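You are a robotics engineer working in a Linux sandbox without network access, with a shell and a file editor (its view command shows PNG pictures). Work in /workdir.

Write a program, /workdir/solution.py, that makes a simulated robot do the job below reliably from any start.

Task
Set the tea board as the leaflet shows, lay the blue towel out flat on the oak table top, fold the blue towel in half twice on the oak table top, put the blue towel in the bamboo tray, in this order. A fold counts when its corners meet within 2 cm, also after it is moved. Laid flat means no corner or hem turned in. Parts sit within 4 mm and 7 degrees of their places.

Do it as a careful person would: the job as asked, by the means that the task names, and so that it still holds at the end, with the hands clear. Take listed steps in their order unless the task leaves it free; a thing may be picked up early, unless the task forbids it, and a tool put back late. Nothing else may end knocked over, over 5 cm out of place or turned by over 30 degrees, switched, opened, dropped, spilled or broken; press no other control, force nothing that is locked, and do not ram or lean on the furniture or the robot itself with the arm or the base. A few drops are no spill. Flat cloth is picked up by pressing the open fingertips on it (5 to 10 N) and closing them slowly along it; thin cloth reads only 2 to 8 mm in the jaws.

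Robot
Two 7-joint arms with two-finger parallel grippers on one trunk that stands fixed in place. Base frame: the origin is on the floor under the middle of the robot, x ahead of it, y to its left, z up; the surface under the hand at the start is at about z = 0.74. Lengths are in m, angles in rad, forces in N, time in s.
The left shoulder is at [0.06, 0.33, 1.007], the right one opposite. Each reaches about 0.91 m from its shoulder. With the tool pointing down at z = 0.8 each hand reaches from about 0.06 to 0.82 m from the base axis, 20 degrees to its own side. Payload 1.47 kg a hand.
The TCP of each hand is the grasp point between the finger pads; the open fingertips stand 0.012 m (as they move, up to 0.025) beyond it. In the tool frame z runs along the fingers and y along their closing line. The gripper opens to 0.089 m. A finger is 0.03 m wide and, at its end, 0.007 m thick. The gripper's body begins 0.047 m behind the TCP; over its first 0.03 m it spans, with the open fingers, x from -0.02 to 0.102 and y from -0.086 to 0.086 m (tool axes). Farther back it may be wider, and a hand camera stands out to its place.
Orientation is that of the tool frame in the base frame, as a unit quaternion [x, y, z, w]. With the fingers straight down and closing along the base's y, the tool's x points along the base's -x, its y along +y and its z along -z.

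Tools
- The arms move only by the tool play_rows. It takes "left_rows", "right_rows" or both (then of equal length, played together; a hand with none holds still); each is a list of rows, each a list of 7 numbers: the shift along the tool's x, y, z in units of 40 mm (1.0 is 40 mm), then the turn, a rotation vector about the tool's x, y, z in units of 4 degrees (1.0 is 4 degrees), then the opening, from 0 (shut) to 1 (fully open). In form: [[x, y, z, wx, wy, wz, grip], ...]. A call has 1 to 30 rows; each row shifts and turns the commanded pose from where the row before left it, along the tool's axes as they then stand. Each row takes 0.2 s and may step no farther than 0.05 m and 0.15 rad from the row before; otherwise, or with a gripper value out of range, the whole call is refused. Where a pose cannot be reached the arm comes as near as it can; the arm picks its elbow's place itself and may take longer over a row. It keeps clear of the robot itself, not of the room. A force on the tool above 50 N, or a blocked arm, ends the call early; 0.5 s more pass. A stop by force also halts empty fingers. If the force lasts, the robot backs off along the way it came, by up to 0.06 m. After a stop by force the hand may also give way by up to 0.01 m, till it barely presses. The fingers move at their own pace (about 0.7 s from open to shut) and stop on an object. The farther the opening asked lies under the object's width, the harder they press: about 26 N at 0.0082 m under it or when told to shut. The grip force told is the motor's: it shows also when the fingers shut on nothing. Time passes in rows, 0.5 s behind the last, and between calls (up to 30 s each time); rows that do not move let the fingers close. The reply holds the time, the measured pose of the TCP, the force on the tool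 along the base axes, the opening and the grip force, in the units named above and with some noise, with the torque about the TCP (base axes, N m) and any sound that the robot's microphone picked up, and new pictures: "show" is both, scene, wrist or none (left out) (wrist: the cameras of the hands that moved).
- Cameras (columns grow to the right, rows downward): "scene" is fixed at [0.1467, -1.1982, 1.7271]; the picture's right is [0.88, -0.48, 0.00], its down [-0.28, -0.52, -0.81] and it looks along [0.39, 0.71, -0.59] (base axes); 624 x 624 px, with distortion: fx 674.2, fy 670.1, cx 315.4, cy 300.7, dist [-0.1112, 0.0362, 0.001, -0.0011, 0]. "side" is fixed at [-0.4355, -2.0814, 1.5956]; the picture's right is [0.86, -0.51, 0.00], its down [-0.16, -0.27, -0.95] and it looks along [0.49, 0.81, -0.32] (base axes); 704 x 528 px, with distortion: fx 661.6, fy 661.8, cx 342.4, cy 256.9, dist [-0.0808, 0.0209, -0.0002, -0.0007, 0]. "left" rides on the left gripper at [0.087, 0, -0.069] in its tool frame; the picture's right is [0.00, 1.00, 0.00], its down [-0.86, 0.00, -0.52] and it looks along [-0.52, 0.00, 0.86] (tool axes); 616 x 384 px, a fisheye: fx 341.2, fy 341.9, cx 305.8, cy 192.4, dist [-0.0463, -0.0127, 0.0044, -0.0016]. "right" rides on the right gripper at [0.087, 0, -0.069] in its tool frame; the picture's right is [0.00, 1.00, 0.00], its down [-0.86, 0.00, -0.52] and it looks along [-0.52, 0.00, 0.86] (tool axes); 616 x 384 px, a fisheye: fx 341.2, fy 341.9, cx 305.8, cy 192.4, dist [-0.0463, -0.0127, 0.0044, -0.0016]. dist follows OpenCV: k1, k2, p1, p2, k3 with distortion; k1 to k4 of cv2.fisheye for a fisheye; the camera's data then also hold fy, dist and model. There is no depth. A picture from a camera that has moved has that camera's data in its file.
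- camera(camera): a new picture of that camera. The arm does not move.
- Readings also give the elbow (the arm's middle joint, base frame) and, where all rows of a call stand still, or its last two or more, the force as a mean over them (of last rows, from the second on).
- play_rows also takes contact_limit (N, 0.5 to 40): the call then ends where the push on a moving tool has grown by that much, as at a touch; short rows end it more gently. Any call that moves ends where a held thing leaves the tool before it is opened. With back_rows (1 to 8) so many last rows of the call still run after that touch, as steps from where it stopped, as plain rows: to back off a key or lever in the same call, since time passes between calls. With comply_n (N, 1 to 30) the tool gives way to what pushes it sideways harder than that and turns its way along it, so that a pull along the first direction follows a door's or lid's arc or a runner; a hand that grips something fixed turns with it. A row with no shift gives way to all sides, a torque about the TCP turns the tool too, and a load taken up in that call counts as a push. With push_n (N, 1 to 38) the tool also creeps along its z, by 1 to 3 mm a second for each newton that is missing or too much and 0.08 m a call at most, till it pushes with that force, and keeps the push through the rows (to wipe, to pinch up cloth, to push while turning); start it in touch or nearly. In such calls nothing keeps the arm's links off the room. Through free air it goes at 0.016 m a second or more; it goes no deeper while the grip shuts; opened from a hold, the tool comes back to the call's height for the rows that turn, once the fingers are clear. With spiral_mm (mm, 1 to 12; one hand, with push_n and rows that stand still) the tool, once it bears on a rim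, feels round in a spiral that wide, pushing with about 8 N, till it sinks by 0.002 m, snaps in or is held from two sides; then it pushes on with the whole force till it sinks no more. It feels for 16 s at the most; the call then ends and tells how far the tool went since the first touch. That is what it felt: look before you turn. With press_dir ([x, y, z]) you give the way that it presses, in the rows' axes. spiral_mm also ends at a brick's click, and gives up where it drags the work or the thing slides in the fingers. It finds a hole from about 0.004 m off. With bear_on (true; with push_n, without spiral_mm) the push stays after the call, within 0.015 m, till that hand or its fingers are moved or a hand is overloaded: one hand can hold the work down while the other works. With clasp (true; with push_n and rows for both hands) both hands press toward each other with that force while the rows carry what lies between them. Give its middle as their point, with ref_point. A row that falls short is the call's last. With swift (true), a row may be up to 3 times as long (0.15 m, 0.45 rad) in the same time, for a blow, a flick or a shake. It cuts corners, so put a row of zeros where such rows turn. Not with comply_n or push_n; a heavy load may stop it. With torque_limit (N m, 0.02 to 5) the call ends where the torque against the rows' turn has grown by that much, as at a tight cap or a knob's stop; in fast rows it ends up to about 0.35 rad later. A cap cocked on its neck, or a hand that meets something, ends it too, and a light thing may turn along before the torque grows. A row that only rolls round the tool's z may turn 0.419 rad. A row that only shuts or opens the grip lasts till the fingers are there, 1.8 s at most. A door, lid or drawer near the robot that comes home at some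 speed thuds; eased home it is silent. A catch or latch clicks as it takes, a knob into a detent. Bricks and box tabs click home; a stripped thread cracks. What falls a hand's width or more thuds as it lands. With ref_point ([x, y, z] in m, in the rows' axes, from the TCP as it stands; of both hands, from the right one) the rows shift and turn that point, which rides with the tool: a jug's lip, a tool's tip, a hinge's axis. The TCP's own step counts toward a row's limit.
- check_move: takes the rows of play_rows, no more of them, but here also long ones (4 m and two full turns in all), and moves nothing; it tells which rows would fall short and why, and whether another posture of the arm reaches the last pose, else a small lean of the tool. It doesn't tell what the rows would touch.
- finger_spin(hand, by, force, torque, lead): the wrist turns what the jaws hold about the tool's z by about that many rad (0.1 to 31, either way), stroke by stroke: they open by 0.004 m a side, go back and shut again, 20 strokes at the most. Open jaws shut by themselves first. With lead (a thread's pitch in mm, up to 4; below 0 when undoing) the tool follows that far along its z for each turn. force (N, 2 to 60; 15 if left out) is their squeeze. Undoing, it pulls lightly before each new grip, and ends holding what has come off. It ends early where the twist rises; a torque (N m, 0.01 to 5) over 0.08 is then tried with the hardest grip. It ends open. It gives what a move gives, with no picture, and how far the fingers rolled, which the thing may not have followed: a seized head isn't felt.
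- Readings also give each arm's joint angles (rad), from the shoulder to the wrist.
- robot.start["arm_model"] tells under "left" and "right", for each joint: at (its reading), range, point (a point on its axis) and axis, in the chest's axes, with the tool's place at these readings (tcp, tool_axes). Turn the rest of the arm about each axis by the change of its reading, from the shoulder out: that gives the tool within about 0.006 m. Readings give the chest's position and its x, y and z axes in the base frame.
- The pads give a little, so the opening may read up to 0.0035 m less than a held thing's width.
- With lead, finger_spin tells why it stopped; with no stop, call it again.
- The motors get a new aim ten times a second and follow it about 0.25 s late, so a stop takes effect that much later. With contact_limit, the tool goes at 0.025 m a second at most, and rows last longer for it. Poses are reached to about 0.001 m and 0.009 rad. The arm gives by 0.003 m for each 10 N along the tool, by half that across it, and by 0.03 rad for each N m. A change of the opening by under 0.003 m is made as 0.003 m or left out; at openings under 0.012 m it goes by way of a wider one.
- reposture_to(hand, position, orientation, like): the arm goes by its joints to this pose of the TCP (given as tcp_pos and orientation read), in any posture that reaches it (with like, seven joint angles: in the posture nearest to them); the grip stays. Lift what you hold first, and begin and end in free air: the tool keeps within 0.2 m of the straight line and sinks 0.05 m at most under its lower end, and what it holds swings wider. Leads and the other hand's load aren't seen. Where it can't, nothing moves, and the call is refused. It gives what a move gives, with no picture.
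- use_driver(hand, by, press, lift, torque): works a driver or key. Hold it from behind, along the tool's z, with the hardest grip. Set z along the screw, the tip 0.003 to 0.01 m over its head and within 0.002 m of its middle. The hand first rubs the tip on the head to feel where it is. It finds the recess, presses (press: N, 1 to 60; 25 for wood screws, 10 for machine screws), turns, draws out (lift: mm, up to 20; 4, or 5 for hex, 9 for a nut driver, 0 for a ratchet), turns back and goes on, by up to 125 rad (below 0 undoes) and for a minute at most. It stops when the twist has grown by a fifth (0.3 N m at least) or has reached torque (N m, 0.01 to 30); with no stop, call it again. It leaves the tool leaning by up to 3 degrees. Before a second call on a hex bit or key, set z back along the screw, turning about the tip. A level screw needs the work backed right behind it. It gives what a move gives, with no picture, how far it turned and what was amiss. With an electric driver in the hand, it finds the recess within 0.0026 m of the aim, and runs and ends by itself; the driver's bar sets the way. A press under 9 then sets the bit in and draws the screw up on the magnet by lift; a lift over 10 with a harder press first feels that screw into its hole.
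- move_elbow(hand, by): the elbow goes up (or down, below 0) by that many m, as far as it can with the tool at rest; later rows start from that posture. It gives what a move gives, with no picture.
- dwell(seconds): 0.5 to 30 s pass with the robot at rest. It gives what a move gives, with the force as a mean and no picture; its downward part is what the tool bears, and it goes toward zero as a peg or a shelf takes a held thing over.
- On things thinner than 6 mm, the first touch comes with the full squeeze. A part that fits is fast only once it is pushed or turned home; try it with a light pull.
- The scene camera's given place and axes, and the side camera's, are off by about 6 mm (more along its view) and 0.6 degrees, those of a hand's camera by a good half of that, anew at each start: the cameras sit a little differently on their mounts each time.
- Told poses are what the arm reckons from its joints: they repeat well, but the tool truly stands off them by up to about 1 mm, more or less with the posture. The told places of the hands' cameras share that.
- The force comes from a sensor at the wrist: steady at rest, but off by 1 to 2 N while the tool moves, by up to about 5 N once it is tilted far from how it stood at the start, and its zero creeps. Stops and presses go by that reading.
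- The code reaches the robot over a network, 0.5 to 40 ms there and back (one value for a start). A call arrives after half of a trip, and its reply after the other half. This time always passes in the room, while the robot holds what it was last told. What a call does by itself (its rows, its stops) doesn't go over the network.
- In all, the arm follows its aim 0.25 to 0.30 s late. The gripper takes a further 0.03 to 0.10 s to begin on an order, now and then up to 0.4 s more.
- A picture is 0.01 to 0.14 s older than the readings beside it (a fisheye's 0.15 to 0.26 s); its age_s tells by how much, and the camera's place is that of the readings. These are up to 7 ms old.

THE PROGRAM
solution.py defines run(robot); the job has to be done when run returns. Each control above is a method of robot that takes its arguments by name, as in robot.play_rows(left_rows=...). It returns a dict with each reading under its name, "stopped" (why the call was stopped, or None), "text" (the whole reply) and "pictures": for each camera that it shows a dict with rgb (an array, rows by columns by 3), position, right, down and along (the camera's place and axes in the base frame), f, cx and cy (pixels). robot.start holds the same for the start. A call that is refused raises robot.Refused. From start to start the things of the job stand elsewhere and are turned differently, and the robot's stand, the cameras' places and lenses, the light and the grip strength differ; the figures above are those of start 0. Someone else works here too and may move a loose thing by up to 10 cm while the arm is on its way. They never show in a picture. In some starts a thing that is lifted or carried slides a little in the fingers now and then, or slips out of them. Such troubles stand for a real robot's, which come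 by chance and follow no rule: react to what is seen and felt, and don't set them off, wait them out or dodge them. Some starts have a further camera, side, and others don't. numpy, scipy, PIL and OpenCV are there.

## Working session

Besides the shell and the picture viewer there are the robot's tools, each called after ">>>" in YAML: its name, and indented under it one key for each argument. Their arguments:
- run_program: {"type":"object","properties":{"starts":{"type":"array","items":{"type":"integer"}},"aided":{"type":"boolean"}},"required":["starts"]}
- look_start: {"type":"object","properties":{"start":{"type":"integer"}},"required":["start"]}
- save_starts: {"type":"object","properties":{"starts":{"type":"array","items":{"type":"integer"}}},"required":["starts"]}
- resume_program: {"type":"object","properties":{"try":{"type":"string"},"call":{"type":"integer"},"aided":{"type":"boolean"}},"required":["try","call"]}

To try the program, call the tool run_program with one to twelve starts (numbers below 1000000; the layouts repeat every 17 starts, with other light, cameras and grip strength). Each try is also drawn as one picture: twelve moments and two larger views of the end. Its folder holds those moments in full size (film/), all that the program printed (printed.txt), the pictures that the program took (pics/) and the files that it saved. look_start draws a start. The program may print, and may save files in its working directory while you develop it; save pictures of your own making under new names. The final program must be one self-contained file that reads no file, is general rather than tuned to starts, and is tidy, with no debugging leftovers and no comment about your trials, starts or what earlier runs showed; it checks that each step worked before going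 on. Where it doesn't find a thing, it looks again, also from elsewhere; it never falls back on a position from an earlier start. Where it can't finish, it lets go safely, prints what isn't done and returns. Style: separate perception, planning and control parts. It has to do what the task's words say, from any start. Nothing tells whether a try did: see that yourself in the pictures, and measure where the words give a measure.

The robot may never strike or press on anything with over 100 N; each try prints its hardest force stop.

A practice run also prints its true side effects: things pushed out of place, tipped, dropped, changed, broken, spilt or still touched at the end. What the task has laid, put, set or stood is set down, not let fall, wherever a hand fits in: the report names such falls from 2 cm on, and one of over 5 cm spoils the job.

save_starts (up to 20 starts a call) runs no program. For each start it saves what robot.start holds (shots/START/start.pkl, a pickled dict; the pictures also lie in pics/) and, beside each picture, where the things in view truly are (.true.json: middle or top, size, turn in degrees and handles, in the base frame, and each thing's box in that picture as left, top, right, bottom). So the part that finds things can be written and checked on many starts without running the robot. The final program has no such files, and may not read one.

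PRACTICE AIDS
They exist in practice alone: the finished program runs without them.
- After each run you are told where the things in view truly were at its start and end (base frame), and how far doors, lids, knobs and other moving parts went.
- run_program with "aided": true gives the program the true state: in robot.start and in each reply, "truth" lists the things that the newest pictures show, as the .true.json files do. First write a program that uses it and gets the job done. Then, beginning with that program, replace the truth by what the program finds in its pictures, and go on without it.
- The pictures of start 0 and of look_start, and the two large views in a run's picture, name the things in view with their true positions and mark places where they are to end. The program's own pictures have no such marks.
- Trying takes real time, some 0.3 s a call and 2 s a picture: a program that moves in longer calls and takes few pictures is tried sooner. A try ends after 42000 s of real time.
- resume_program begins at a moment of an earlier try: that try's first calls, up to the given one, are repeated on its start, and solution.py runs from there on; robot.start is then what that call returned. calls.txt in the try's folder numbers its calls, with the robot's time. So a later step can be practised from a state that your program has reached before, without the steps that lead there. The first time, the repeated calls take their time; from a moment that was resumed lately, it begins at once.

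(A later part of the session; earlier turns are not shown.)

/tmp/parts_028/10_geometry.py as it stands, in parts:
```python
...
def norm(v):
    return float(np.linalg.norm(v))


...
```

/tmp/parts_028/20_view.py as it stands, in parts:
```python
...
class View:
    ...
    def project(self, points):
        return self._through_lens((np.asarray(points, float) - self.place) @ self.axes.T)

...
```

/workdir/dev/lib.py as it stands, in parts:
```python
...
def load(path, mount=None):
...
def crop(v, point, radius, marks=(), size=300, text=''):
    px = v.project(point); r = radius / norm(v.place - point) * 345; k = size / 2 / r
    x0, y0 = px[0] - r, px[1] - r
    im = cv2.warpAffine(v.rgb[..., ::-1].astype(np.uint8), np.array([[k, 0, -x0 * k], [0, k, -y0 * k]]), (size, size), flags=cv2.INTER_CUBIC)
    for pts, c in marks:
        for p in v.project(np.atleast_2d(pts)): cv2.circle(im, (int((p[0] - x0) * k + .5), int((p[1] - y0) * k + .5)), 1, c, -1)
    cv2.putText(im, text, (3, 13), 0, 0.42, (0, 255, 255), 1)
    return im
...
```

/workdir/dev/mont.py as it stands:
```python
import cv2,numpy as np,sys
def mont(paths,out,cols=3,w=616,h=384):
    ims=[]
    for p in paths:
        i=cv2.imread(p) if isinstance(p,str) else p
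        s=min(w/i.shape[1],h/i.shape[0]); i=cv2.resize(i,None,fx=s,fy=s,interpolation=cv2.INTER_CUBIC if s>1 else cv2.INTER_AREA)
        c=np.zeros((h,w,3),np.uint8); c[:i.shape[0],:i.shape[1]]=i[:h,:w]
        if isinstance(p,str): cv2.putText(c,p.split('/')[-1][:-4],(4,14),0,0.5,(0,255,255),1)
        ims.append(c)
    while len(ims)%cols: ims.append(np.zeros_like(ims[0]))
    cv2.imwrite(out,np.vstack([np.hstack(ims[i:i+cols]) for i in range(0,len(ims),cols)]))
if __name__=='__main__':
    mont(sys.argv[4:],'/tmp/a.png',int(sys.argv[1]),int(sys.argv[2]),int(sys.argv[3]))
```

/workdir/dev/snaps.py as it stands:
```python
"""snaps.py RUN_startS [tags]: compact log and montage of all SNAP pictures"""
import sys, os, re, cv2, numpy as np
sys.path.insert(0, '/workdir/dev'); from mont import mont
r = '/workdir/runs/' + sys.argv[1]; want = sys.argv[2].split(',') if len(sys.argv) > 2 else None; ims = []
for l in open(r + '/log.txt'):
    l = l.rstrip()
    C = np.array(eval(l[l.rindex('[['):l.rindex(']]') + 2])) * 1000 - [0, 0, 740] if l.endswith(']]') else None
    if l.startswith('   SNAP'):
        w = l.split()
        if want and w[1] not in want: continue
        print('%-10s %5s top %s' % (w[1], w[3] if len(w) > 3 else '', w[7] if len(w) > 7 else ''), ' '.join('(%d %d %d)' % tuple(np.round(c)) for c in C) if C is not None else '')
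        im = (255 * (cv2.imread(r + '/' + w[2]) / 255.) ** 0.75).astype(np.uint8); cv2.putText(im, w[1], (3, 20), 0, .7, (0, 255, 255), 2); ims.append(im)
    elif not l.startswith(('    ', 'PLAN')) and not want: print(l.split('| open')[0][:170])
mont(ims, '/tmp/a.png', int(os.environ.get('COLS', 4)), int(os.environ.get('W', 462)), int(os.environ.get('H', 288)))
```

```bash
cd /workdir; cat parts/26_cloth_sight.py parts/20_view.py parts/10_geometry.py parts/00_head.py
```

```text
# ---------------------------------------------------------------- perception: the towel

SIDE = 0.295
CHECK = SIDE / 6            # from one stripe to the next


@dataclass
class Corner:
    """Where two straight stretches of the outline meet; sides are their ways from there."""
    index: int
    point: np.ndarray
    sides: np.ndarray
    missing: float          # how far the cloth stays short of the point
    chance: float           # that it is one of the towel's own four


@dataclass
class Frame:
    """The four straight edges of a spread or folded towel. Corners go counterclockwise; gaps tell
    how far the cloth stays short of each, and ragged how far the outline strays from the edges."""
    corners: np.ndarray
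    gaps: np.ndarray
    ragged: float

    @property
    def sides(self):
        return np.linalg.norm(np.roll(self.corners, -1, 0) - self.corners, axis=1)

    def facing(self, way):
        """The edge that faces a way best; an edge has the number of its first corner."""
        edges = np.roll(self.corners, -1, 0) - self.corners
        return int(np.argmax(edges @ left_of(heading(way)) / self.sides))

    def between(self, edge, share):
        """The ends of a line from an edge to the opposite one, at a share of that edge's length."""
        a, b, c, d = np.roll(self.corners, -edge, 0)
        return a + share * (b - a), d + share * (c - d)


class Cloth:
    """The towel as one picture shows it, mapped onto the plane of the table."""

    STEP = 0.0015
    PACE = 0.002            # between the points of the outline

    def __init__(self, view, z, near):
        self.view, self.low = view, np.asarray(near[:2]) - 0.36
        self.grid = plane_grid(self.low, self.low + 0.72, self.STEP)
        self.tones, self.seen = view.sample(at(self.grid, z + 0.002))
        blue = ndimage.binary_opening(self.seen & (self.tones[..., 2] < -0.6), np.ones((2, 2)))
        pale = self.seen & (self.tones[..., 2] < -0.25) & (ndimage.distance_transform_edt(~blue) * self.STEP < 0.012)
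        self.mask = ndimage.binary_fill_holes(biggest_patch(ndimage.binary_opening(pale, np.ones((3, 3)))))
        self.area = self.mask.sum() * self.STEP ** 2
        self.found = self.area > 0.003
        self.whole = self.found and bool(self.seen[ndimage.binary_dilation(self.mask, np.ones((5, 5)))].all())
        self.middle = self.grid[self.mask].mean(0) if self.found else np.asarray(near[:2])
        if self.found:
            self.red = self.tones[..., 0] + self.tones[..., 1]
            inside = ndimage.distance_transform_edt(self.mask) * self.STEP > 0.0095
            self.slopes = [ndimage.gaussian_filter(self.red, 1.0, order=order) * inside for order in ((1, 0), (0, 1))]
            self.outline = self._outline()
            self.along = self._chords(-7, 7)
            self.inward = turned(self.along, math.pi / 2)
            self.hem, self.level = self._look_inward()
            self.corners = self._corners()
            self.frame = self._frame()

    def at(self, image, points):
        cells = (np.asarray(points) - self.low) / self.STEP
        return ndimage.map_coordinates(image, np.moveaxis(cells, -1, 0), order=1, mode="nearest")

    def stretch(self, first, last):
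        """The indices of the outline from first to last, counterclockwise."""
        return np.arange(first, first + (last - first) % len(self.outline) + 1) % len(self.outline)

    def bends(self, reach):
        """How far the outline turns to the left at each point, judged over reach points to either side."""
        before, after = self._chords(-reach, 0), self._chords(0, reach)
        return wrap(np.arctan2(after[:, 1], after[:, 0]) - np.arctan2(before[:, 1], before[:, 0]))

    def _chords(self, first, last):
        chords = np.roll(self.outline, -last, 0) - np.roll(self.outline, -first, 0)
        return chords / np.maximum(np.linalg.norm(chords, axis=1, keepdims=True), 1e-9)

    def _outline(self):
        """Evenly spaced points round the cloth, counterclockwise."""
        line = max(cv2.findContours(self.mask.astype(np.uint8), cv2.RETR_EXTERNAL, cv2.CHAIN_APPROX_NONE)[0], key=len)
        line = ndimage.gaussian_filter1d(self.low + line[:, 0, ::-1] * self.STEP, 1.0, axis=0, mode="wrap")
        line = np.vstack([line, line[:1]])
        run = np.append(0, np.cumsum(np.linalg.norm(np.diff(line, axis=0), axis=1)))
        marks = np.arange(0, run[-1], self.PACE)
        return np.stack([np.interp(marks, run, line[:, k]) for k in (0, 1)], -1)

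    def _look_inward(self):
        """How much each point of the outline looks like a hem, and how level the cloth lies there.

        The stripes meet a hem squarely and keep a check's width from it; at a fold they don't.
        Level cloth is of a deeper blue than sloping cloth.
        """
        points = self.outline[:, None] + np.linspace(0.011, 0.034, 9)[:, None] * self.inward[:, None]
        across = sum(self.at(slope, points) * self.inward[:, k:k + 1] for k, slope in enumerate(self.slopes))
        crossings = ndimage.uniform_filter1d((across ** 2).mean(1), 21, mode="wrap")
        depth = ndimage.minimum_filter(ndimage.uniform_filter(self.tones[..., 1] + self.tones[..., 2], 3), 5)
        deepest = np.percentile(depth[self.mask], 10)
        level = np.clip(1 - (self.at(depth, points) - deepest) / 0.35, 0, 1).mean(1)
        return 1 / (1 + (crossings / 0.002) ** 2), ndimage.uniform_filter1d(level, 15, mode="wrap")

    def _corners(self):
        bends, count, corners = self.bends(16), len(self.outline), []
        for i in np.flatnonzero((bends == ndimage.maximum_filter1d(bends, 25, mode="wrap")) & (bends > 0.95)):
            arms = [self.outline[(i + sign * np.arange(6, 23)) % count] for sign in (1, -1)]
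            sides = np.array([unit(arm[-5:].mean(0) - arm[:5].mean(0)) for arm in arms])
            angle = math.atan2(sides[1] @ left_of(sides[0]), sides[0] @ sides[1])
            if 0.4 < angle < 2.2:
                first, second = arms[0].mean(0), arms[1].mean(0)
                point = first + sides[0] * np.linalg.solve(sides.T, second - first)[0]
                missing = np.linalg.norm(self.outline - point, axis=1).min()
                corners.append(Corner(int(i), point, sides, missing, self._chance(point, sides, angle, missing)))
        return corners

    def _chance(self, point, sides, angle, missing):
        """The towel's own corners are square and sharp, stick far out, and are plain blue up to
        the first stripe."""
        patch = point + plane_grid((0, 0), (0.057, 0.057), 0.002) @ sides
        red = self.at(self.red, patch)
        stripe = max(line[21:28].max() - line[6:17].max() for line in (red[:, 5:17].mean(1), red[5:17].mean(0)))
        pattern = np.hypot(*(self.at(slope, patch[5:16, 5:16]) for slope in self.slopes)).mean()
        out = norm(point - self.middle) / np.linalg.norm(self.outline - self.middle, axis=1).max()
        odds = (2.3 * stripe - 1.3 * math.log(pattern + 0.005) - 190 * missing - 2.1 * abs(angle - math.pi / 2)
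                + 3.9 * out - 6.8)
        return 1 / (1 + math.exp(-odds))

    def _frame(self):
        """None, unless the cloth is roughly a rectangle."""
        box = cv2.boxPoints(cv2.minAreaRect((self.outline * 1000).astype(np.float32))).astype(float) / 1000
        box = box if (box[2] - box[1]) @ left_of(box[1] - box[0]) > 0 else box[::-1]
        if self.area < 0.8 * norm(box[1] - box[0]) * norm(box[2] - box[1]):
            return None
        normals, offsets = [], []
        for a, b in zip(box, np.roll(box, -1, 0)):
            inward = left_of(unit(b - a))
            on_edge = (abs((self.outline - (a + b) / 2) @ unit(b - a)) < 0.38 * norm(b - a)) & (self.inward @ inward > 0.6)
            if on_edge.sum() < 10:
                return None
            line = cv2.fitLine(self.outline[on_edge].astype(np.float32), cv2.DIST_L1, 0, 1e-4, 1e-3).ravel().astype(float)
            normals.append(left_of(line[:2]) * np.sign(left_of(line[:2]) @ inward))
            offsets.append(normals[-1] @ line[2:])
        corners = np.array([np.linalg.solve([normals[i - 1], normals[i]], [offsets[i - 1], offsets[i]]) for i in range(4)])
        gaps = np.linalg.norm(self.outline[:, None] - corners, axis=-1).min(0)
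        return Frame(corners, gaps, float(abs((self.outline @ np.transpose(normals) - offsets).min(1)).max()))

    def halfway(self, first, last):
        """The middle of the cloth itself between points on opposite hems. It lies at the edge
        of the middle stripe, on the side of the hem that has a stripe of its own."""
        way, middle = unit(last - first), (first + last) / 2
        band = np.linspace(-0.018, 0.018, 19)[:, None] * left_of(way)
        shifts = np.arange(-0.02, 0.0201, 0.0005)
        teeth = shifts[:, None] + CHECK * np.arange(-1, 2)
        stripes = np.median(self.at(self.red, middle + teeth[..., None, None] * way + band), -1).sum(1)
        stripe = shifts[np.argmax(ndimage.gaussian_filter1d(stripes, 5.0, mode="nearest"))]
        blueness = self.tones[..., 0] - self.tones[..., 2]
        rim = np.arange(0.0, 0.0101, 0.001)[:, None, None] * way
        pale = [np.median(self.at(blueness, end + inward * rim + band), -1).max() for end, inward in ((first, 1), (last, -1))]
        return middle + (stripe + 0.003 * np.sign(pale[1] - pale[0])) * way

    def is_open(self):
        """Whether it lies in one layer, but for creases and curled corners."""
        return bool(self.whole and self.frame and self.area > 0.925 * SIDE ** 2 and self.frame.sides.min() > SIDE - 0.026
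                    and self.frame.ragged < 0.017)

    def is_flat(self, leeway=0.0075):
        return (self.is_open() and self.area > 0.97 * SIDE ** 2 and self.frame.sides.min() > SIDE - 1.5 * leeway
                and max(self.frame.ragged, self.frame.gaps.max()) < leeway)

    def misfit(self, length, width):
        """How far it is from a rectangle of that size. A layer that is out of line adds to the size."""
        if not (self.whole and self.frame):
            return math.inf
        sides = self.frame.sides
        return max(self.frame.ragged / 2, min(abs(sides - np.roll([length, width] * 2, shift)).max() for shift in (0, 1)))

    def moved(self, view, place, radius, z):
        """How far the outline round a place lies from where a closer view shows it."""
        near = np.linalg.norm(self.outline - place, axis=1) < radius
        offsets = np.arange(-0.02, 0.0201, 0.001)
        tones, seen = view.sample(at(self.outline[near, None] + offsets[:, None] * self.inward[near, None], z + 0.002))
        wrong = np.sum(((tones[..., 2] < -0.25) != (offsets > 0)) & seen, 1)[seen.mean(1) > 0.7] * 0.001
        return float(np.percentile(wrong, 65)) if len(wrong) else 0.0

# ---------------------------------------------------------------- perception: pictures

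class View:
    """One picture of a hand camera, with its lens model and colours relative to the oak."""

    def __init__(self, picture, pose, opening, mount):
        self.told_axes, self.told_place = CAMERA_AXES @ pose.axes.T, pose.p + pose.axes @ CAMERA_IN_TOOL
        self.focal = np.array([picture["f"], picture.get("fy", picture["f"])])
        self.middle = np.array([picture["cx"], picture["cy"]])
        self.lens = np.array(picture["dist"], float)
        self.remount(mount)
        self.rgb = np.asarray(picture["rgb"], np.float32)
        self.clear = self._clear_of_fingers(opening)
        logs = np.log(cv2.GaussianBlur(self.rgb, (0, 0), 0.6) + 6)
        tones = np.dstack([logs[..., 1], logs[..., 0] - logs[..., 1], logs[..., 1] - logs[..., 2]])
        self.tones = (tones - self._oak_tone(tones)).astype(np.float32)

    def remount(self, mount):
        """Corrects the told place by a shift and a turn along the camera's own axes."""
        self.place = self.told_place + mount[:3] @ self.told_axes
        self.axes = Rotation.from_rotvec(mount[3:]).as_matrix() @ self.told_axes

    def project(self, points):
        return self._through_lens((np.asarray(points, float) - self.place) @ self.axes.T)

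    def sample(self, points, image=None):
        """The tones (lightness, red over green, green over blue) at points, and which are in view."""
        pixels = self.project(points).astype(np.float32)
        shape = pixels.shape[:-1]
        grid = pixels.reshape(-1, shape[-1] if shape else 1, 2)
        image = self.tones if image is None else image
        values = cv2.remap(image, grid, None, cv2.INTER_LINEAR, borderMode=cv2.BORDER_REPLICATE)
        seen = cv2.remap(self.clear, grid, None, cv2.INTER_NEAREST)
        return values.reshape(shape + image.shape[2:]), seen.reshape(shape) > 0

    def slide_to(self, points, z):
        """Moves points along their lines of sight to the height z."""
        rays = np.asarray(points, float) - self.place
        return self.place + rays * ((z - self.place[2]) / rays[..., 2])[..., None]

    def _through_lens(self, q):
        r = np.maximum(np.hypot(q[..., 0], q[..., 1]), 1e-9)
        angle = np.minimum(np.arctan2(r, q[..., 2]), 1.4)
        bent = angle * np.polyval([*self.lens[3::-1], 1.0], angle * angle)
        return q[..., :2] * (bent / r)[..., None] * self.focal + self.middle

    def _clear_of_fingers(self, opening):
        height, width = self.rgb.shape[:2]
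        clear = np.zeros((height, width), np.uint8)
        clear[2:-2, 2:-2] = 1
        rows, columns = np.mgrid[:height, :width]
        clear[np.hypot(columns - self.middle[0], rows - self.middle[1]) > 335] = 0
        tip = finger_reach(opening)
        for side in (-1, 1):
            for thick, low, high in ((0.009, tip + 0.002, tip - 0.03), (0.013, tip - 0.012, tip - 0.04),
                                     (0.03, tip - 0.032, tip - 0.07)):
                corners = np.array(list(itertools.product(
                    (-0.017, 0.018), side * (opening / 2 + np.array([-0.002, thick])), (low, high))))
                pixels = self._through_lens((corners - CAMERA_IN_TOOL) @ CAMERA_AXES.T)
                cv2.fillConvexPoly(clear, cv2.convexHull(np.round(pixels).astype(np.int32)), 0)
        return clear

    def _oak_tone(self, tones):
        """The commonest strongly yellow-brown tone of the picture."""
        usable = tones[self.clear > 0][::7]
        warm = usable[(usable[:, 1] + usable[:, 2] > 0.3) & (usable[:, 2] > 0.5 * usable[:, 1])
                      & (usable[:, 1] > 0)]
        warm = warm if len(warm) > 100 else usable
        warm = warm[warm[:, 0] >= np.percentile(warm[:, 0], 30)]
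        return np.median(warm[warm[:, 2] >= np.percentile(warm[:, 2], 30)], axis=0)


# ---------------------------------------------------------------- geometry

TOOL_DOWN = np.diag([-1.0, 1.0, -1.0])
CAMERA_IN_TOOL = np.array([0.087, 0.0, -0.069])
CAMERA_TILT = 0.543                 # between the hand camera's axis and the fingers
CAMERA_AXES = np.array([[0.0, 1.0, 0.0], [-math.cos(CAMERA_TILT), 0.0, -math.sin(CAMERA_TILT)],
                        [-math.sin(CAMERA_TILT), 0.0, math.cos(CAMERA_TILT)]])      # right, down, along
MAX_OPENING = 0.089
SHOULDER = {"left": np.array([0.06, 0.33, 1.007]), "right": np.array([0.06, -0.33, 1.007])}
OTHER = {"left": "right", "right": "left"}
UP = np.array([0.0, 0.0, 1.0])


def norm(v):
    return float(np.linalg.norm(v))


def unit(v):
    return np.asarray(v, float) / max(norm(v), 1e-9)


def heading(angle):
    return np.array([math.cos(angle), math.sin(angle)])


def angle_of(v):
    return math.atan2(v[1], v[0])


def left_of(v):
    return np.array([-v[1], v[0]])


def wrap(angle, period=2 * math.pi):
    return (angle + period / 2) % period - period / 2


def turned(points, angle):
    c, s = math.cos(angle), math.sin(angle)
    return np.asarray(points, float) @ np.array([[c, s], [-s, c]])


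def at(xy, z):
    """Points of the plane, lifted to the height z."""
    xy = np.asarray(xy, float)[..., :2]
    return np.concatenate([xy, np.broadcast_to(z, xy.shape[:-1])[..., None]], -1)


@dataclass
class Pose:
    """A tool pose. With no lean the fingers point down; yaw is not wrapped.

    At yaw 0 the jaws close along y and the camera is on the robot's side.
    lean is the way that the fingers swing out, its length the angle.
    """
    p: np.ndarray
    yaw: float
    lean: np.ndarray = field(default_factory=lambda: np.zeros(2))

    @property
    def axes(self):
        swing = Rotation.from_rotvec([self.lean[1], -self.lean[0], 0.0])
        return (swing * Rotation.from_euler("z", self.yaw)).as_matrix() @ TOOL_DOWN

    @staticmethod
    def from_axes(p, axes, yaw_near):
        lean = unit(axes[:2, 2]) * math.acos(np.clip(-axes[2, 2], -1, 1))
        twist = Pose(p, 0.0, lean).axes.T @ axes
        yaw = -math.atan2(twist[1, 0], twist[0, 0])
        return Pose(np.array(p, float), yaw_near + wrap(yaw - yaw_near), lean)

    def toward(self, other, t):
        return Pose(self.p + t * (other.p - self.p), self.yaw + t * (other.yaw - self.yaw),
                    self.lean + t * (other.lean - self.lean))

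    def at_height(self, z):
        return replace(self, p=at(self.p, z))

    def shifted(self, by):
        return replace(self, p=self.p + by)


def finger_reach(opening):
    """How far the fingertips stand beyond the TCP; they swing out as they close."""
    return float(np.interp(opening, [0.0, 0.03, 0.05, 0.07, MAX_OPENING], [0.025, 0.0248, 0.0228, 0.0185, 0.012]))

"""Set the tea board, then spread the towel, fold it twice and put it in the tray.

The file has four parts: geometry, perception (pictures -> places), planning
(places -> poses) and control (poses -> motion), followed by the job itself.
Lengths are in metres, angles in radians, places in the robot's base frame.
"""
import itertools
import math
from dataclasses import dataclass, field, replace
from functools import partial

import cv2
import numpy as np
from scipy import ndimage, optimize
from scipy.spatial.transform import Rotation
```

```bash
cd /workdir; python3 dev/snaps.py 038_start1651 0oblique,1pinch,1hang,1lay_down,2scoop,2turn_over,2corner,2cornertop,2near
```

```text
0oblique         top  
1pinch     0.0024 top 0.760 (484 173 9) (482 -122 1) (240 -128 1) (227 169 1)
1pinch     0.0024 top 0.760 (484 173 9) (482 -122 1) (240 -128 1) (227 169 1)
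1hang      0.0024 top 0.915 (205 236 32) (207 -58 34) (195 -73 71) (206 219 31)
1hang      0.0024 top 0.915 (200 236 32) (203 -58 34) (194 -72 71) (201 219 31)
1lay_down  0.0024 top 0.793 (276 228 30) (287 -55 14) (314 -71 2) (274 214 27)
1lay_down  0.0024 top 0.793 (276 228 30) (287 -55 14) (314 -71 2) (274 214 27)
2scoop     0.002 top 0.777 (286 219 37) (287 -56 14) (314 -72 2) (282 211 28)
2turn_over 0.0015 top 0.778 (289 -74 16) (283 -57 12) (314 -74 2) (295 63 4)
2corner    0.0889 top 0.771 (290 -64 10) (283 -57 12) (314 -74 1) (295 63 4)
2cornertop 0.0889 top 0.771 (290 -64 10) (283 -57 12) (314 -74 1) (295 63 4)
2near            top  
```

View /tmp/a.png

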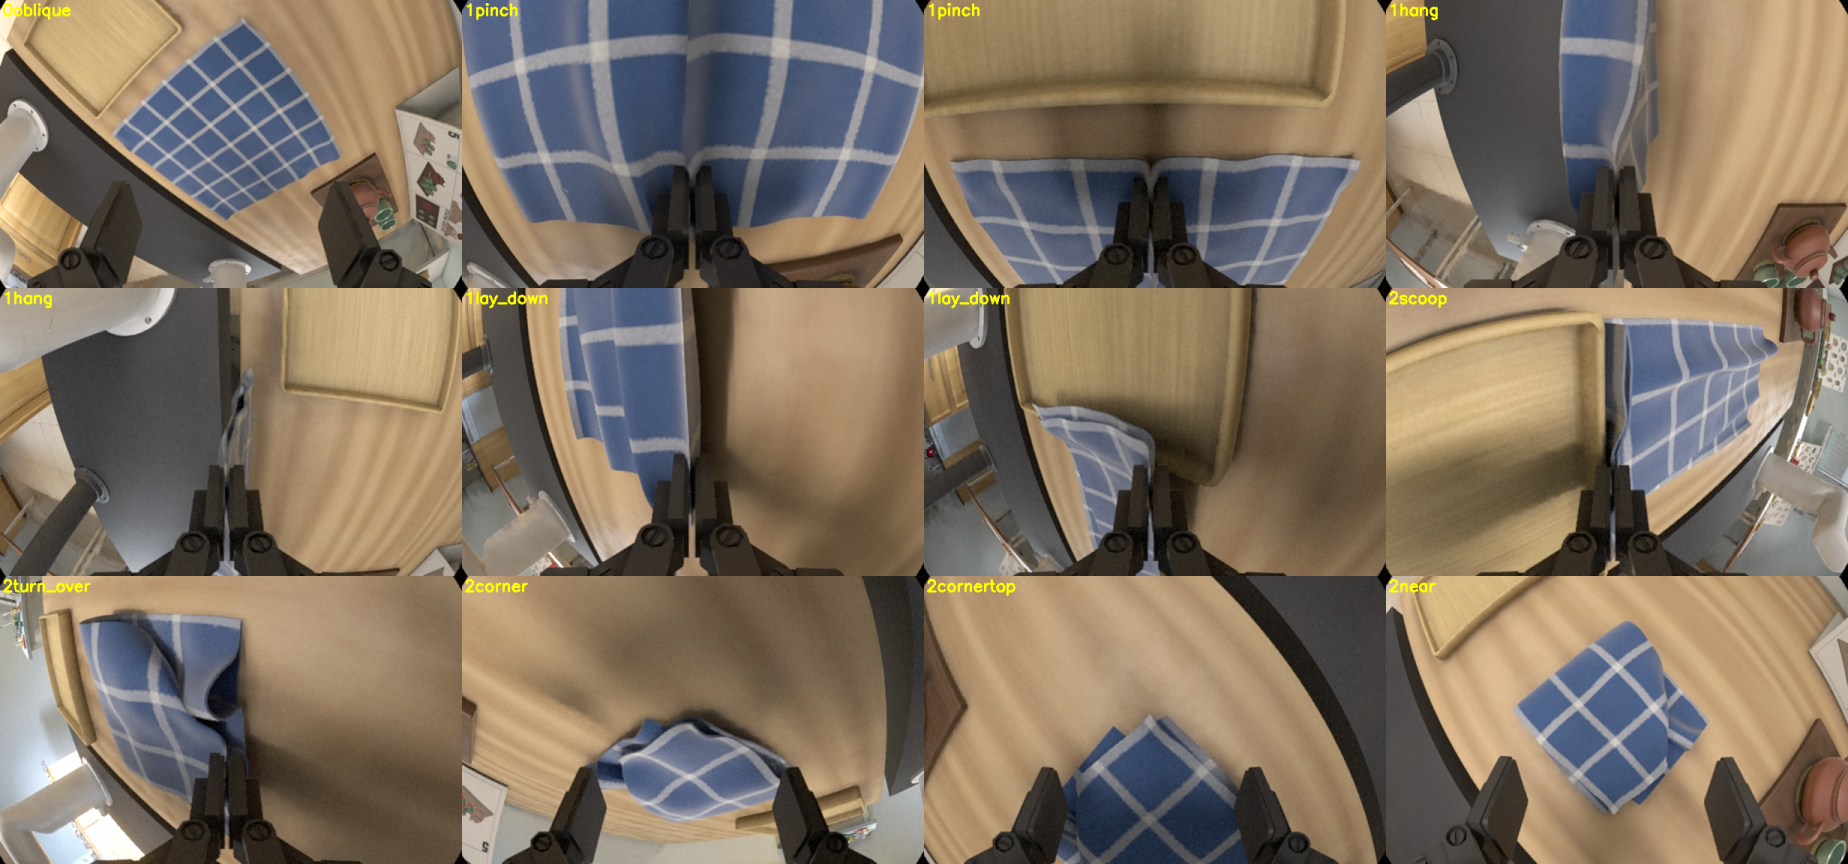

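```bash
cd /workdir; python3 dev/mont.py 2 700 560 start0/pics/000_scene.png start0/pics/000_side.png; cat dev/f1.py dev/f1b.py dev/sum.py | head -80; ls runs/038_start1651 runs/038_start1651/film
```

```text
"""fold 1 numbers: per end mismatch along/across/z"""
import sys, glob, re, numpy as np
for run in sys.argv[1:]:
  for r in sorted(glob.glob('/workdir/runs/%s_start*' % run), key=lambda r: int(r.split('start')[1])):
    on = False
    for l in open(r + '/log.txt'):
        C = np.array(eval(l[l.rindex('[['):])) * 1000 - [0, 0, 740] if ']]' in l and 'd01' in l else None
        if l.startswith('SPREAD'): on = True; C0 = C; hung = None; ops = ''; laid=None
        if not on: continue
        if l.startswith('    pinch'): ops = re.findall(r"'(\w)\w+': ([\d.]+)", l); ops = ' '.join('%s%.1f' % (a, 1000 * float(b)) for a, b in ops)
        if l.startswith('    hang'): hung = C; way = np.radians(float(re.search(r'way (-?\d+)', l).group(1)))
        if l.startswith('LOOK'): sides = re.search(r'sides.*rag \d+', l); call = l.split()[2]
        if l.startswith('FOLD1'):
            on = False
            if hung is None: continue
            u = np.array([np.cos(way), np.sin(way)]); v = np.array([-u[1], u[0]])
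            D = np.linalg.norm(C[:, None] - C, axis=-1)
            pairs = [(0, 1), (2, 3)] if D[0, 1] < D[1, 2] else [(1, 2), (3, 0)]
            pairs.sort(key=lambda p: C[p[0], :2] @ v)
            out = []
            for a, b in pairs:
                if hung[a, :2] @ u > hung[b, :2] @ u: a, b = b, a      # a = top
                d = C[a] - C[b]; h = hung[a] - hung[b]
                out.append('top%d longer %3d side %3d z %2d/%2d (hung dz %3d) ' % (a, -d[:2] @ u, d[:2] @ v, C[a, 2], C[b, 2], -h[2]))
            print(run, r.split('start')[1].ljust(4), call, l.split()[2].ljust(5), ops.ljust(12), ' | '.join(out), 'T%d' % (1000 * float(l.split('top ')[1].split()[0]) - 740), sides and sides.group(0))
"""per corner: flat state (z, deficiency), hung state, and the outcome"""
import sys, glob, re, numpy as np
rows = []
for run in sys.argv[1:]:
  for r in sorted(glob.glob('/workdir/runs/%s_start*' % run), key=lambda r: int(r.split('start')[1])):
    on = False; hist = ''
    for l in open(r + '/log.txt'):
        C = np.array(eval(l[l.rindex('[['):])) * 1000 - [0, 0, 740] if ']]' in l and 'd01' in l else None
        if l.startswith('SPREAD'): on = True; C0 = C; hung = None
        if not on: continue
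        if l.startswith('    hang'): hung = C; way = np.radians(float(re.search(r'way (-?\d+)', l).group(1)))
        if l.startswith('FOLD1'):
            on = False
            if hung is None: continue
            u = np.array([np.cos(way), np.sin(way)]); v = np.array([-u[1], u[0]])
            D = np.linalg.norm(C[:, None] - C, axis=-1)
            pairs = [(0, 1), (2, 3)] if D[0, 1] < D[1, 2] else [(1, 2), (3, 0)]
            for a, b in pairs:
                if hung[a, :2] @ u > hung[b, :2] @ u: a, b = b, a
                # flat: shortfall of each corner from a square fitted to the others
                def short(k):
                    o = [(k + 1) % 4, (k + 2) % 4, (k + 3) % 4]; p = C0[o[0], :2] + C0[o[2], :2] - C0[o[1], :2]
                    return (p - C0[k, :2]) @ (p - C0[o[1], :2]) / np.linalg.norm(p - C0[o[1], :2])
                d = C[a] - C[b]; h = hung[a] - hung[b]; s = np.sign((C[a, :2] - C[:, :2].mean(0)) @ v)
                rows.append((np.linalg.norm(d), '%s %s err %2d | top c%d flat z %2d -> z %2d | bot c%d flat z %2d -> z %2d | hung: apart %2d botIn %3d botHigher %3d | laid: botShort %3d botIn %3d' % (run, r.split('start')[1].ljust(4), np.linalg.norm(d), a, C0[a, 2], C[a, 2], b, C0[b, 2], C[b, 2], -h[:2] @ u, s * h[:2] @ v, -h[2], -d[:2] @ u, s * d[:2] @ v)))
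for _, t in sorted(rows)[::-1]: print(t)
"""compact history of the towel stage: sum.py RUN [starts]"""
import sys, glob, re
runs = sorted(glob.glob('/workdir/runs/%s_start*' % sys.argv[1]), key=lambda r: int(r.split('start')[1]))
for r in runs:
    if sys.argv[2:] and r.split('start')[1] not in sys.argv[2:]: continue
    out = []
    for l in open(r + '/log.txt'):
        if l.startswith('LOOK'):
            w = l.split(); g = re.search(r'gaps \[(.*?)\] rag (\d+)', l)
            out.append('[%s a%s%s%s]' % (w[2], w[8][1:] if w[8][0] == '0' else w[8], ' O' if ' open 1 flat 0' in l else ' F' if 'flat 1' in l else '', ' g%d r%s' % (max(map(int, g.group(1).split())), g.group(2)) if g and float(w[8]) > .85 else ''))
        elif l.startswith('  TAKE'): out.append(('2' if l.count("': (") == 2 else '1') + ('' if 'TAKE True' in l else 'x'))
        elif l.startswith('    still_there False'): out.append('moved')
        elif l.startswith('    smooth'): out.append('h' if 'hem' in l else 's')
        elif l.startswith('    hang False'): out.append('HANGFAIL')
        elif l.startswith('    lay_down False'): out.append('LAYFAIL')
        elif l.startswith(('FOLD', 'STOW')): out.append('\n   <%s>' % ' '.join(l.split()[:3]))
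    print('==', r.split('start')[1], ' '.join(out))
runs/038_start1651:
calls.txt
film
film.png
log.txt
pics
printed.txt
solution.py
state
trace.txt

runs/038_start1651/film:
00_0s.png
01_33s.png
02_59s.png
03_84s.png
04_108s.png
05_139s.png
06_169s.png
07_220s.png
08_281s.png
09_355s.png
10_446s.png
11_542s.png
```

View /tmp/a.png

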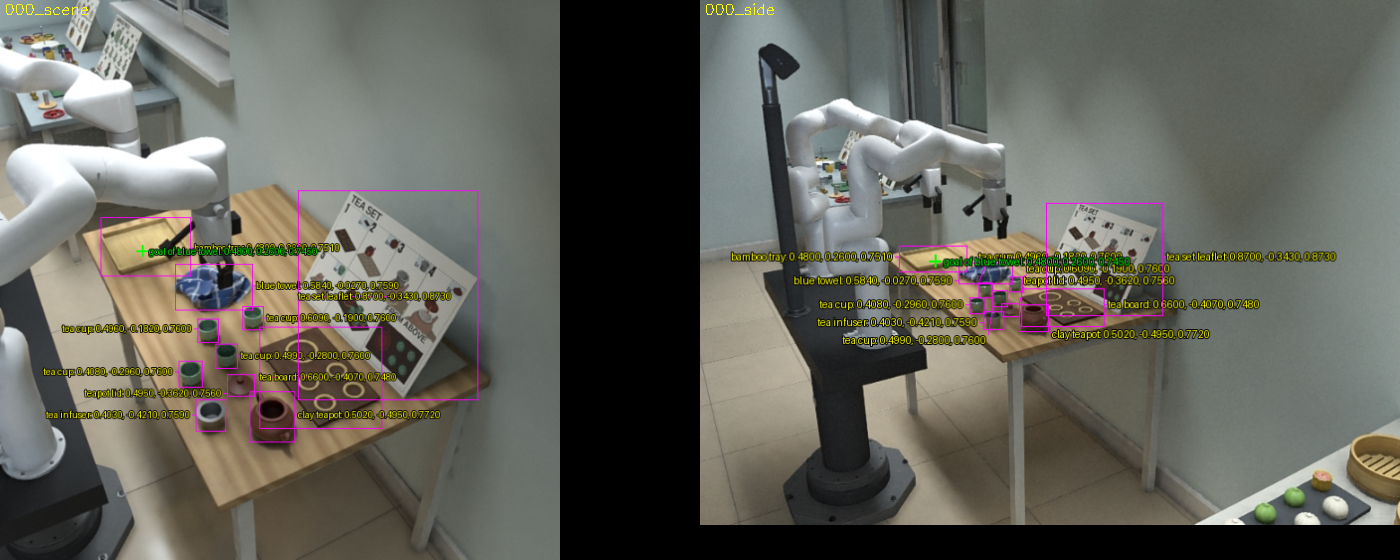

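```bash
cd /workdir; python3 dev/f1b.py 030 032 033 038 | cut -c1-170
```

```text
032 1327 err 39 | top c0 flat z  6 -> z  6 | bot c1 flat z  6 -> z  3 | hung: apart 55 botIn  12 botHigher  24 | laid: botShort  39 botIn   3
038 1781 err 36 | top c0 flat z 10 -> z 18 | bot c1 flat z  1 -> z 23 | hung: apart 22 botIn  18 botHigher  19 | laid: botShort  35 botIn   7
038 1651 err 33 | top c2 flat z  1 -> z  2 | bot c1 flat z  1 -> z 14 | hung: apart 12 botIn  15 botHigher -37 | laid: botShort -27 botIn  16
038 1725 err 31 | top c2 flat z  1 -> z  5 | bot c3 flat z  1 -> z  1 | hung: apart  8 botIn  11 botHigher -17 | laid: botShort -29 botIn  12
033 1532 err 26 | top c2 flat z  2 -> z 14 | bot c3 flat z 16 -> z  1 | hung: apart 15 botIn  19 botHigher   0 | laid: botShort  15 botIn  17
038 1707 err 24 | top c0 flat z  2 -> z  3 | bot c3 flat z 12 -> z  1 | hung: apart 16 botIn  14 botHigher   4 | laid: botShort  18 botIn  17
038 1762 err 24 | top c2 flat z  1 -> z 31 | bot c3 flat z  1 -> z 37 | hung: apart 17 botIn   7 botHigher -16 | laid: botShort -17 botIn  16
038 1799 err 21 | top c1 flat z 13 -> z 11 | bot c0 flat z  6 -> z  1 | hung: apart 28 botIn -31 botHigher  -8 | laid: botShort   5 botIn -18
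033 1555 err 18 | top c2 flat z  1 -> z  4 | bot c1 flat z 11 -> z  1 | hung: apart 13 botIn   7 botHigher   2 | laid: botShort  14 botIn  12
032 1422 err 18 | top c1 flat z  5 -> z  1 | bot c0 flat z  1 -> z  1 | hung: apart  2 botIn -33 botHigher   4 | laid: botShort -18 botIn   2
032 1365 err 17 | top c1 flat z  2 -> z 12 | bot c2 flat z  2 -> z  4 | hung: apart 13 botIn  -6 botHigher  17 | laid: botShort  12 botIn -10
038 1762 err 17 | top c1 flat z  3 -> z 10 | bot c0 flat z  5 -> z  9 | hung: apart  9 botIn -15 botHigher   0 | laid: botShort   2 botIn -17
030 866  err 16 | top c2 flat z  1 -> z 19 | bot c3 flat z  1 -> z 15 | hung: apart  1 botIn   7 botHigher   7 | laid: botShort  13 botIn  10
032 1504 err 16 | top c1 flat z 14 -> z 16 | bot c0 flat z  8 -> z  4 | hung: apart 32 botIn -28 botHigher -13 | laid: botShort  -6 botIn -10
038 1725 err 16 | top c0 flat z  6 -> z 37 | bot c1 flat z  1 -> z 27 | hung: apart  7 botIn  11 botHigher  -4 | laid: botShort  -2 botIn  13
030 851  err 15 | top c2 flat z  1 -> z 17 | bot c3 flat z  1 -> z 15 | hung: apart  2 botIn   5 botHigher   6 | laid: botShort  15 botIn   2
033 1571 err 15 | top c0 flat z 10 -> z 16 | bot c3 flat z 11 -> z  1 | hung: apart 25 botIn   4 botHigher   6 | laid: botShort   1 botIn   0
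033 1592 err 14 | top c3 flat z 13 -> z 16 | bot c0 flat z  2 -> z  6 | hung: apart 23 botIn  -6 botHigher  -8 | laid: botShort  -8 botIn  -7
038 1669 err 14 | top c3 flat z  1 -> z 26 | bot c0 flat z 17 -> z 13 | hung: apart 23 botIn   5 botHigher  -3 | laid: botShort   3 botIn   5
033 1587 err 14 | top c3 flat z 16 -> z 19 | bot c0 flat z  1 -> z 13 | hung: apart  5 botIn -12 botHigher   2 | laid: botShort   1 botIn -13
030 905  err 14 | top c1 flat z 14 -> z 14 | bot c0 flat z  6 -> z  3 | hung: apart 22 botIn -33 botHigher  -3 | laid: botShort  -1 botIn  -9
038 1651 err 14 | top c0 flat z 11 -> z 34 | bot c3 flat z  1 -> z 27 | hung: apart  1 botIn  17 botHigher  -1 | laid: botShort  -3 botIn  12
038 1688 err 14 | top c2 flat z  9 -> z 21 | bot c1 flat z  1 -> z 14 | hung: apart  3 botIn   6 botHigher   8 | laid: botShort  12 botIn  -2
032 1388 err 13 | top c3 flat z  9 -> z 15 | bot c0 flat z 10 -> z  4 | hung: apart 15 botIn  -6 botHigher  -2 | laid: botShort  -3 botIn  -8
033 1532 err 13 | top c1 flat z  1 -> z  7 | bot c0 flat z  1 -> z 10 | hung: apart  4 botIn  -8 botHigher  -1 | laid: botShort  10 botIn  -8
032 1404 err 12 | top c3 flat z  8 -> z 12 | bot c0 flat z  1 -> z  5 | hung: apart  4 botIn -11 botHigher   2 | laid: botShort   3 botIn -10
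030 999  err 12 | top c3 flat z 15 -> z 16 | bot c0 flat z 12 -> z  5 | hung: apart 18 botIn  -5 botHigher  -3 | laid: botShort   0 botIn  -6
038 1781 err 12 | top c3 flat z  8 -> z 21 | bot c0 flat z 11 -> z  9 | hung: apart 14 botIn  -4 botHigher   2 | laid: botShort   2 botIn   2
038 1633 err 12 | top c3 flat z  1 -> z 27 | bot c0 flat z  8 -> z 15 | hung: apart 10 botIn   0 botHigher  -3 | laid: botShort  -2 botIn   2
032 1309 err 11 | top c2 flat z  1 -> z  4 | bot c3 flat z  1 -> z  9 | hung: apart 22 botIn   7 botHigher  -4 | laid: botShort  -7 botIn   7
032 1309 err 11 | top c1 flat z  1 -> z  8 | bot c0 flat z  1 -> z  6 | hung: apart  6 botIn -11 botHigher   2 | laid: botShort   2 botIn -11
032 1481 err 11 | top c1 flat z  1 -> z 18 | bot c2 flat z  1 -> z 18 | hung: apart  1 botIn  -7 botHigher  -4 | laid: botShort -10 botIn  -5
032 1365 err 10 | top c3 flat z  1 -> z  1 | bot c0 flat z 10 -> z  1 | hung: apart  4 botIn  -8 botHigher   0 | laid: botShort   3 botIn -10
030 961  err  9 | top c2 flat z  1 -> z 14 | bot c1 flat z  1 -> z 13 | hung: apart  2 botIn   7 botHigher   2 | laid: botShort   9 botIn   3
033 1594 err  9 | top c3 flat z  3 -> z  7 | bot c0 flat z  1 -> z  5 | hung: apart  2 botIn -11 botHigher   2 | laid: botShort   2 botIn  -9
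032 1327 err  9 | top c3 flat z  1 -> z  6 | bot c2 flat z  5 -> z  7 | hung: apart 10 botIn  -7 botHigher   5 | laid: botShort   9 botIn   2
030 866  err  8 | top c1 flat z  1 -> z  5 | bot c0 flat z 10 -> z  1 | hung: apart 27 botIn -23 botHigher   8 | laid: botShort   5 botIn  -6
038 1781 err  8 | top c1 flat z  1 -> z  4 | bot c2 flat z  1 -> z  2 | hung: apart  0 botIn  -8 botHigher  -1 | laid: botShort  -7 botIn  -4
030 869  err  8 | top c2 flat z  1 -> z  1 | bot c3 flat z  1 -> z  1 | hung: apart 19 botIn   3 botHigher   5 | laid: botShort   8 botIn  -2
030 851  err  8 | top c1 flat z  1 -> z  2 | bot c0 flat z  1 -> z  1 | hung: apart  8 botIn  -7 botHigher   2 | laid: botShort   4 botIn  -7
030 833  err  8 | top c1 flat z -8 -> z  2 | bot c0 flat z  1 -> z  1 | hung: apart 20 botIn  -6 botHigher   1 | laid: botShort   7 botIn  -4
038 1781 err  8 | top c3 flat z  1 -> z  3 | bot c2 flat z  1 -> z  5 | hung: apart  2 botIn   0 botHigher   1 | laid: botShort   6 botIn   5
038 1633 err  8 | top c2 flat z  1 -> z  3 | bot c1 flat z  5 -> z  1 | hung: apart  5 botIn  12 botHigher  -2 | laid: botShort   6 botIn   5
033 1574 err  8 | top c2 flat z  0 -> z  1 | bot c1 flat z  3 -> z  1 | hung: apart  7 botIn   9 botHigher  -3 | laid: botShort   4 botIn   7
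032 1422 err  8 | top c3 flat z  1 -> z  1 | bot c2 flat z  8 -> z  1 | hung: apart  8 botIn   2 botHigher  -3 | laid: botShort   4 botIn   7
030 923  err  7 | top c0 flat z  1 -> z  7 | bot c1 flat z  1 -> z  6 | hung: apart  4 botIn   4 botHigher   9 | laid: botShort   7 botIn   3
033 1535 err  7 | top c2 flat z  1 -> z  8 | bot c1 flat z  2 -> z  1 | hung: apart  7 botIn   0 botHigher   0 | laid: botShort   3 botIn   0
033 1530 err  7 | top c1 flat z  1 -> z  6 | bot c0 flat z  2 -> z  7 | hung: apart  1 botIn -15 botHigher  -3 | laid: botShort  -4 botIn  -5
033 1587 err  7 | top c2 flat z  1 -> z 10 | bot c1 flat z  2 -> z  7 | hung: apart 13 botIn   4 botHigher   7 | laid: botShort   6 botIn   2
038 1707 err  6 | top c1 flat z  2 -> z 33 | bot c2 flat z  1 -> z 28 | hung: apart  5 botIn  -5 botHigher  -3 | laid: botShort  -2 botIn  -4
030 887  err  6 | top c2 flat z  1 -> z  1 | bot c1 flat z  2 -> z  1 | hung: apart  5 botIn   7 botHigher  -2 | laid: botShort   4 botIn   5
033 1574 err  5 | top c3 flat z  2 -> z  4 | bot c0 flat z 16 -> z  1 | hung: apart 10 botIn  -4 botHigher   0 | laid: botShort   1 botIn  -5
038 1799 err  5 | top c2 flat z  1 -> z 31 | bot c3 flat z  1 -> z 27 | hung: apart  1 botIn   2 botHigher  -5 | laid: botShort  -3 botIn   3
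032 1442 err  5 | top c3 flat z  1 -> z  2 | bot c0 flat z  1 -> z  4 | hung: apart  1 botIn   3 botHigher   2 | laid: botShort   5 botIn  -2
038 1615 err  5 | top c1 flat z  1 -> z  6 | bot c2 flat z  2 -> z  5 | hung: apart  2 botIn  -6 botHigher  -4 | laid: botShort  -2 botIn  -5
032 1442 err  5 | top c1 flat z  2 -> z  4 | bot c2 flat z  1 -> z  5 | hung: apart  0 botIn  -2 botHigher  -4 | laid: botShort  -5 botIn  -2
032 1327 err  5 | top c2 flat z  1 -> z  1 | bot c1 flat z  2 -> z  1 | hung: apart  3 botIn   3 botHigher   1 | laid: botShort   5 botIn   2
032 1475 err  5 | top c2 flat z  2 -> z  6 | bot c1 flat z  3 -> z  6 | hung: apart  3 botIn   2 botHigher   1 | laid: botShort   5 botIn   1
030 887  err  5 | top c3 flat z  1 -> z  1 | bot c0 flat z 11 -> z  1 | hung: apart 12 botIn   1 botHigher   2 | laid: botShort   5 botIn  -1
030 848  err  5 | top c3 flat z  1 -> z  2 | bot c0 flat z  1 -> z  1 | hung: apart  0 botIn  -5 botHigher   1 | laid: botShort   3 botIn  -4
030 905  err  4 | top c2 flat z  2 -> z 13 | bot c3 flat z  2 -> z 11 | hung: apart  1 botIn  -3 botHigher   1 | laid: botShort   4 botIn  -2
038 1744 err  4 | top c0 flat z  1 -> z  8 | bot c3 flat z  1 -> z 11 | hung: apart  1 botIn  11 botHigher   1 | laid: botShort  -3 botIn   2
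033 1555 err  4 | top c3 flat z  4 -> z  3 | bot c0 flat z  3 -> z  1 | hung: apart 10 botIn  -2 botHigher  -2 | laid: botShort   3 botIn  -3
038 1615 err  4 | top c0 flat z  1 -> z 19 | bot c3 flat z  1 -> z 18 | hung: apart  1 botIn   4 botHigher   3 | laid: botShort   2 botIn   4
032 1475 err  4 | top c3 flat z  1 -> z  3 | bot c0 flat z  1 -> z  2 | hung: apart  0 botIn  -4 botHigher  -4 | laid: botShort  -4 botIn  -2
032 1327 err  4 | top c3 flat z  1 -> z  3 | bot c0 flat z  9 -> z  1 | hung: apart  9 botIn  -1 botHigher   0 | laid: botShort   4 botIn  -1
030 869  err  4 | top c1 flat z  1 -> z  3 | bot c0 flat z  1 -> z  2 | hung: apart  3 botIn -12 botHigher   0 | laid: botShort   2 botIn  -4
030 848  err  4 | top c2 flat z  1 -> z  8 | bot c1 flat z  1 -> z  7 | hung: apart  1 botIn   4 botHigher   2 | laid: botShort   4 botIn   2
033 1594 err  4 | top c2 flat z  1 -> z  8 | bot c1 flat z  3 -> z  6 | hung: apart  2 botIn   1 botHigher   6 | laid: botShort   4 botIn   0
030 923  err  4 | top c1 flat z  1 -> z  4 | bot c0 flat z  3 -> z  1 | hung: apart  4 botIn  -2 botHigher  -7 | laid: botShort  -3 botIn  -1
030 923  err  4 | top c2 flat z  1 -> z 12 | bot c3 flat z  1 -> z 13 | hung: apart  3 botIn  -1 botHigher   0 | laid: botShort   4 botIn  -1
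032 1404 err  4 | top c2 flat z  2 -> z  4 | bot c1 flat z  2 -> z  4 | hung: apart  2 botIn   6 botHigher   3 | laid: botShort   1 botIn   4
033 1592 err  3 | top c2 flat z  2 -> z  4 | bot c1 flat z  1 -> z  3 | hung: apart  4 botIn   2 botHigher   2 | laid: botShort   3 botIn   2
030 999  err  3 | top c2 flat z  1 -> z  6 | bot c1 flat z  3 -> z  5 | hung: apart  2 botIn  -1 botHigher   5 | laid: botShort   3 botIn   2
033 1535 err  3 | top c3 flat z  1 -> z  2 | bot c0 flat z  1 -> z  1 | hung: apart  1 botIn  -4 botHigher  -3 | laid: botShort   1 botIn  -3
032 1504 err  3 | top c2 flat z  1 -> z  9 | bot c3 flat z  1 -> z  8 | hung: apart  0 botIn   0 botHigher  -3 | laid: botShort  -1 botIn   3
030 961  err  3 | top c3 flat z  2 -> z  3 | bot c0 flat z  1 -> z  2 | hung: apart  1 botIn  -2 botHigher  -5 | laid: botShort  -3 botIn  -1
033 1548 err  3 | top c2 flat z  1 -> z  5 | bot c1 flat z  1 -> z  5 | hung: apart  2 botIn   1 botHigher  -1 | laid: botShort   1 botIn  -3
032 1388 err  3 | top c1 flat z  3 -> z  1 | bot c2 flat z  1 -> z  2 | hung: apart  0 botIn   1 botHigher  -4 | laid: botShort  -3 botIn   0
030 833  err  3 | top c2 flat z -3 -> z  1 | bot c3 flat z  1 -> z  1 | hung: apart  2 botIn   4 botHigher  -2 | laid: botShort   3 botIn   1
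032 1481 err  2 | top c3 flat z  1 -> z  3 | bot c0 flat z  1 -> z  1 | hung: apart  0 botIn   0 botHigher  -9 | laid: botShort  -2 botIn   0
038 1669 err  2 | top c2 flat z  1 -> z  2 | bot c1 flat z  1 -> z  1 | hung: apart  6 botIn   4 botHigher  -2 | laid: botShort   1 botIn  -1
033 1571 err  2 | top c1 flat z  1 -> z  3 | bot c2 flat z  1 -> z  2 | hung: apart  5 botIn   0 botHigher   2 | laid: botShort   2 botIn   0
033 1548 err  2 | top c3 flat z  1 -> z  2 | bot c0 flat z  8 -> z  1 | hung: apart 10 botIn   0 botHigher  -2 | laid: botShort   1 botIn  -2
038 1688 err  2 | top c3 flat z  1 -> z 20 | bot c0 flat z  1 -> z 18 | hung: apart  0 botIn  -4 botHigher  -6 | laid: botShort   0 botIn  -1
030 923  err  2 | top c2 flat z  1 -> z  5 | bot c3 flat z  1 -> z  5 | hung: apart  2 botIn  -2 botHigher  -2 | laid: botShort   2 botIn  -1
038 1744 err  2 | top c2 flat z  1 -> z  8 | bot c1 flat z  1 -> z  6 | hung: apart  3 botIn   4 botHigher  -3 | laid: botShort   0 botIn   0
033 1530 err  1 | top c2 flat z  1 -> z  6 | bot c3 flat z  1 -> z  5 | hung: apart  0 botIn   0 botHigher   2 | laid: botShort   1 botIn   0
```

```bash
cd /workdir; cat > dev/corners.py <<'EOF'
"""corners.py TAG RUN.. : crops round the true open corner"""
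import sys; sys.path.insert(0, '/workdir/dev')
from lib import *
import os
tags = sys.argv[1].split(','); ims = []; R = float(os.environ.get('R', .05)); S = int(os.environ.get('S', 370))
for run in sys.argv[2:]:
  for r in sorted(glob.glob('/workdir/runs/%s_start*' % run), key=lambda r: int(r.split('start')[1])):
    for l in open(r + '/log.txt'):
        w = l.split()
        if l.startswith('   SNAP') and w[1] in tags:
            v = load(r + '/' + w[2]); t = [t for t in v.meta['truth'] if 'towel' in t['name']]
            if not t: continue
            C = np.array(t[0]['own_corners']); D = 1000 * np.linalg.norm(C[:, None] - C, axis=-1).max()
            if D > 60: continue
            im = crop(v, np.median(C, 0), R, [], S, '%s %s %.0f' % (r.split('start')[1], w[1], D))
            im = (255 * (im / 255.) ** 0.7).astype(np.uint8)
            px = v.project(np.median(C, 0)); rr = R / norm(v.place - np.median(C, 0)) * 345; k = S / 2 / rr
            for i, p in enumerate(v.project(C)): cv2.circle(im, (int((p[0] - px[0] + rr) * k), int((p[1] - px[1] + rr) * k)), 3, [(0, 0, 255), (0, 255, 0), (0, 255, 255), (255, 0, 255)][i], 1)
            ims.append(im)
mont(ims, '/tmp/a.png', int(os.environ.get('COLS', 5)), S, S)
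EOF
COLS=4 S=440 python3 dev/corners.py 2corner,3corner 038
```

```text
(no output)
```

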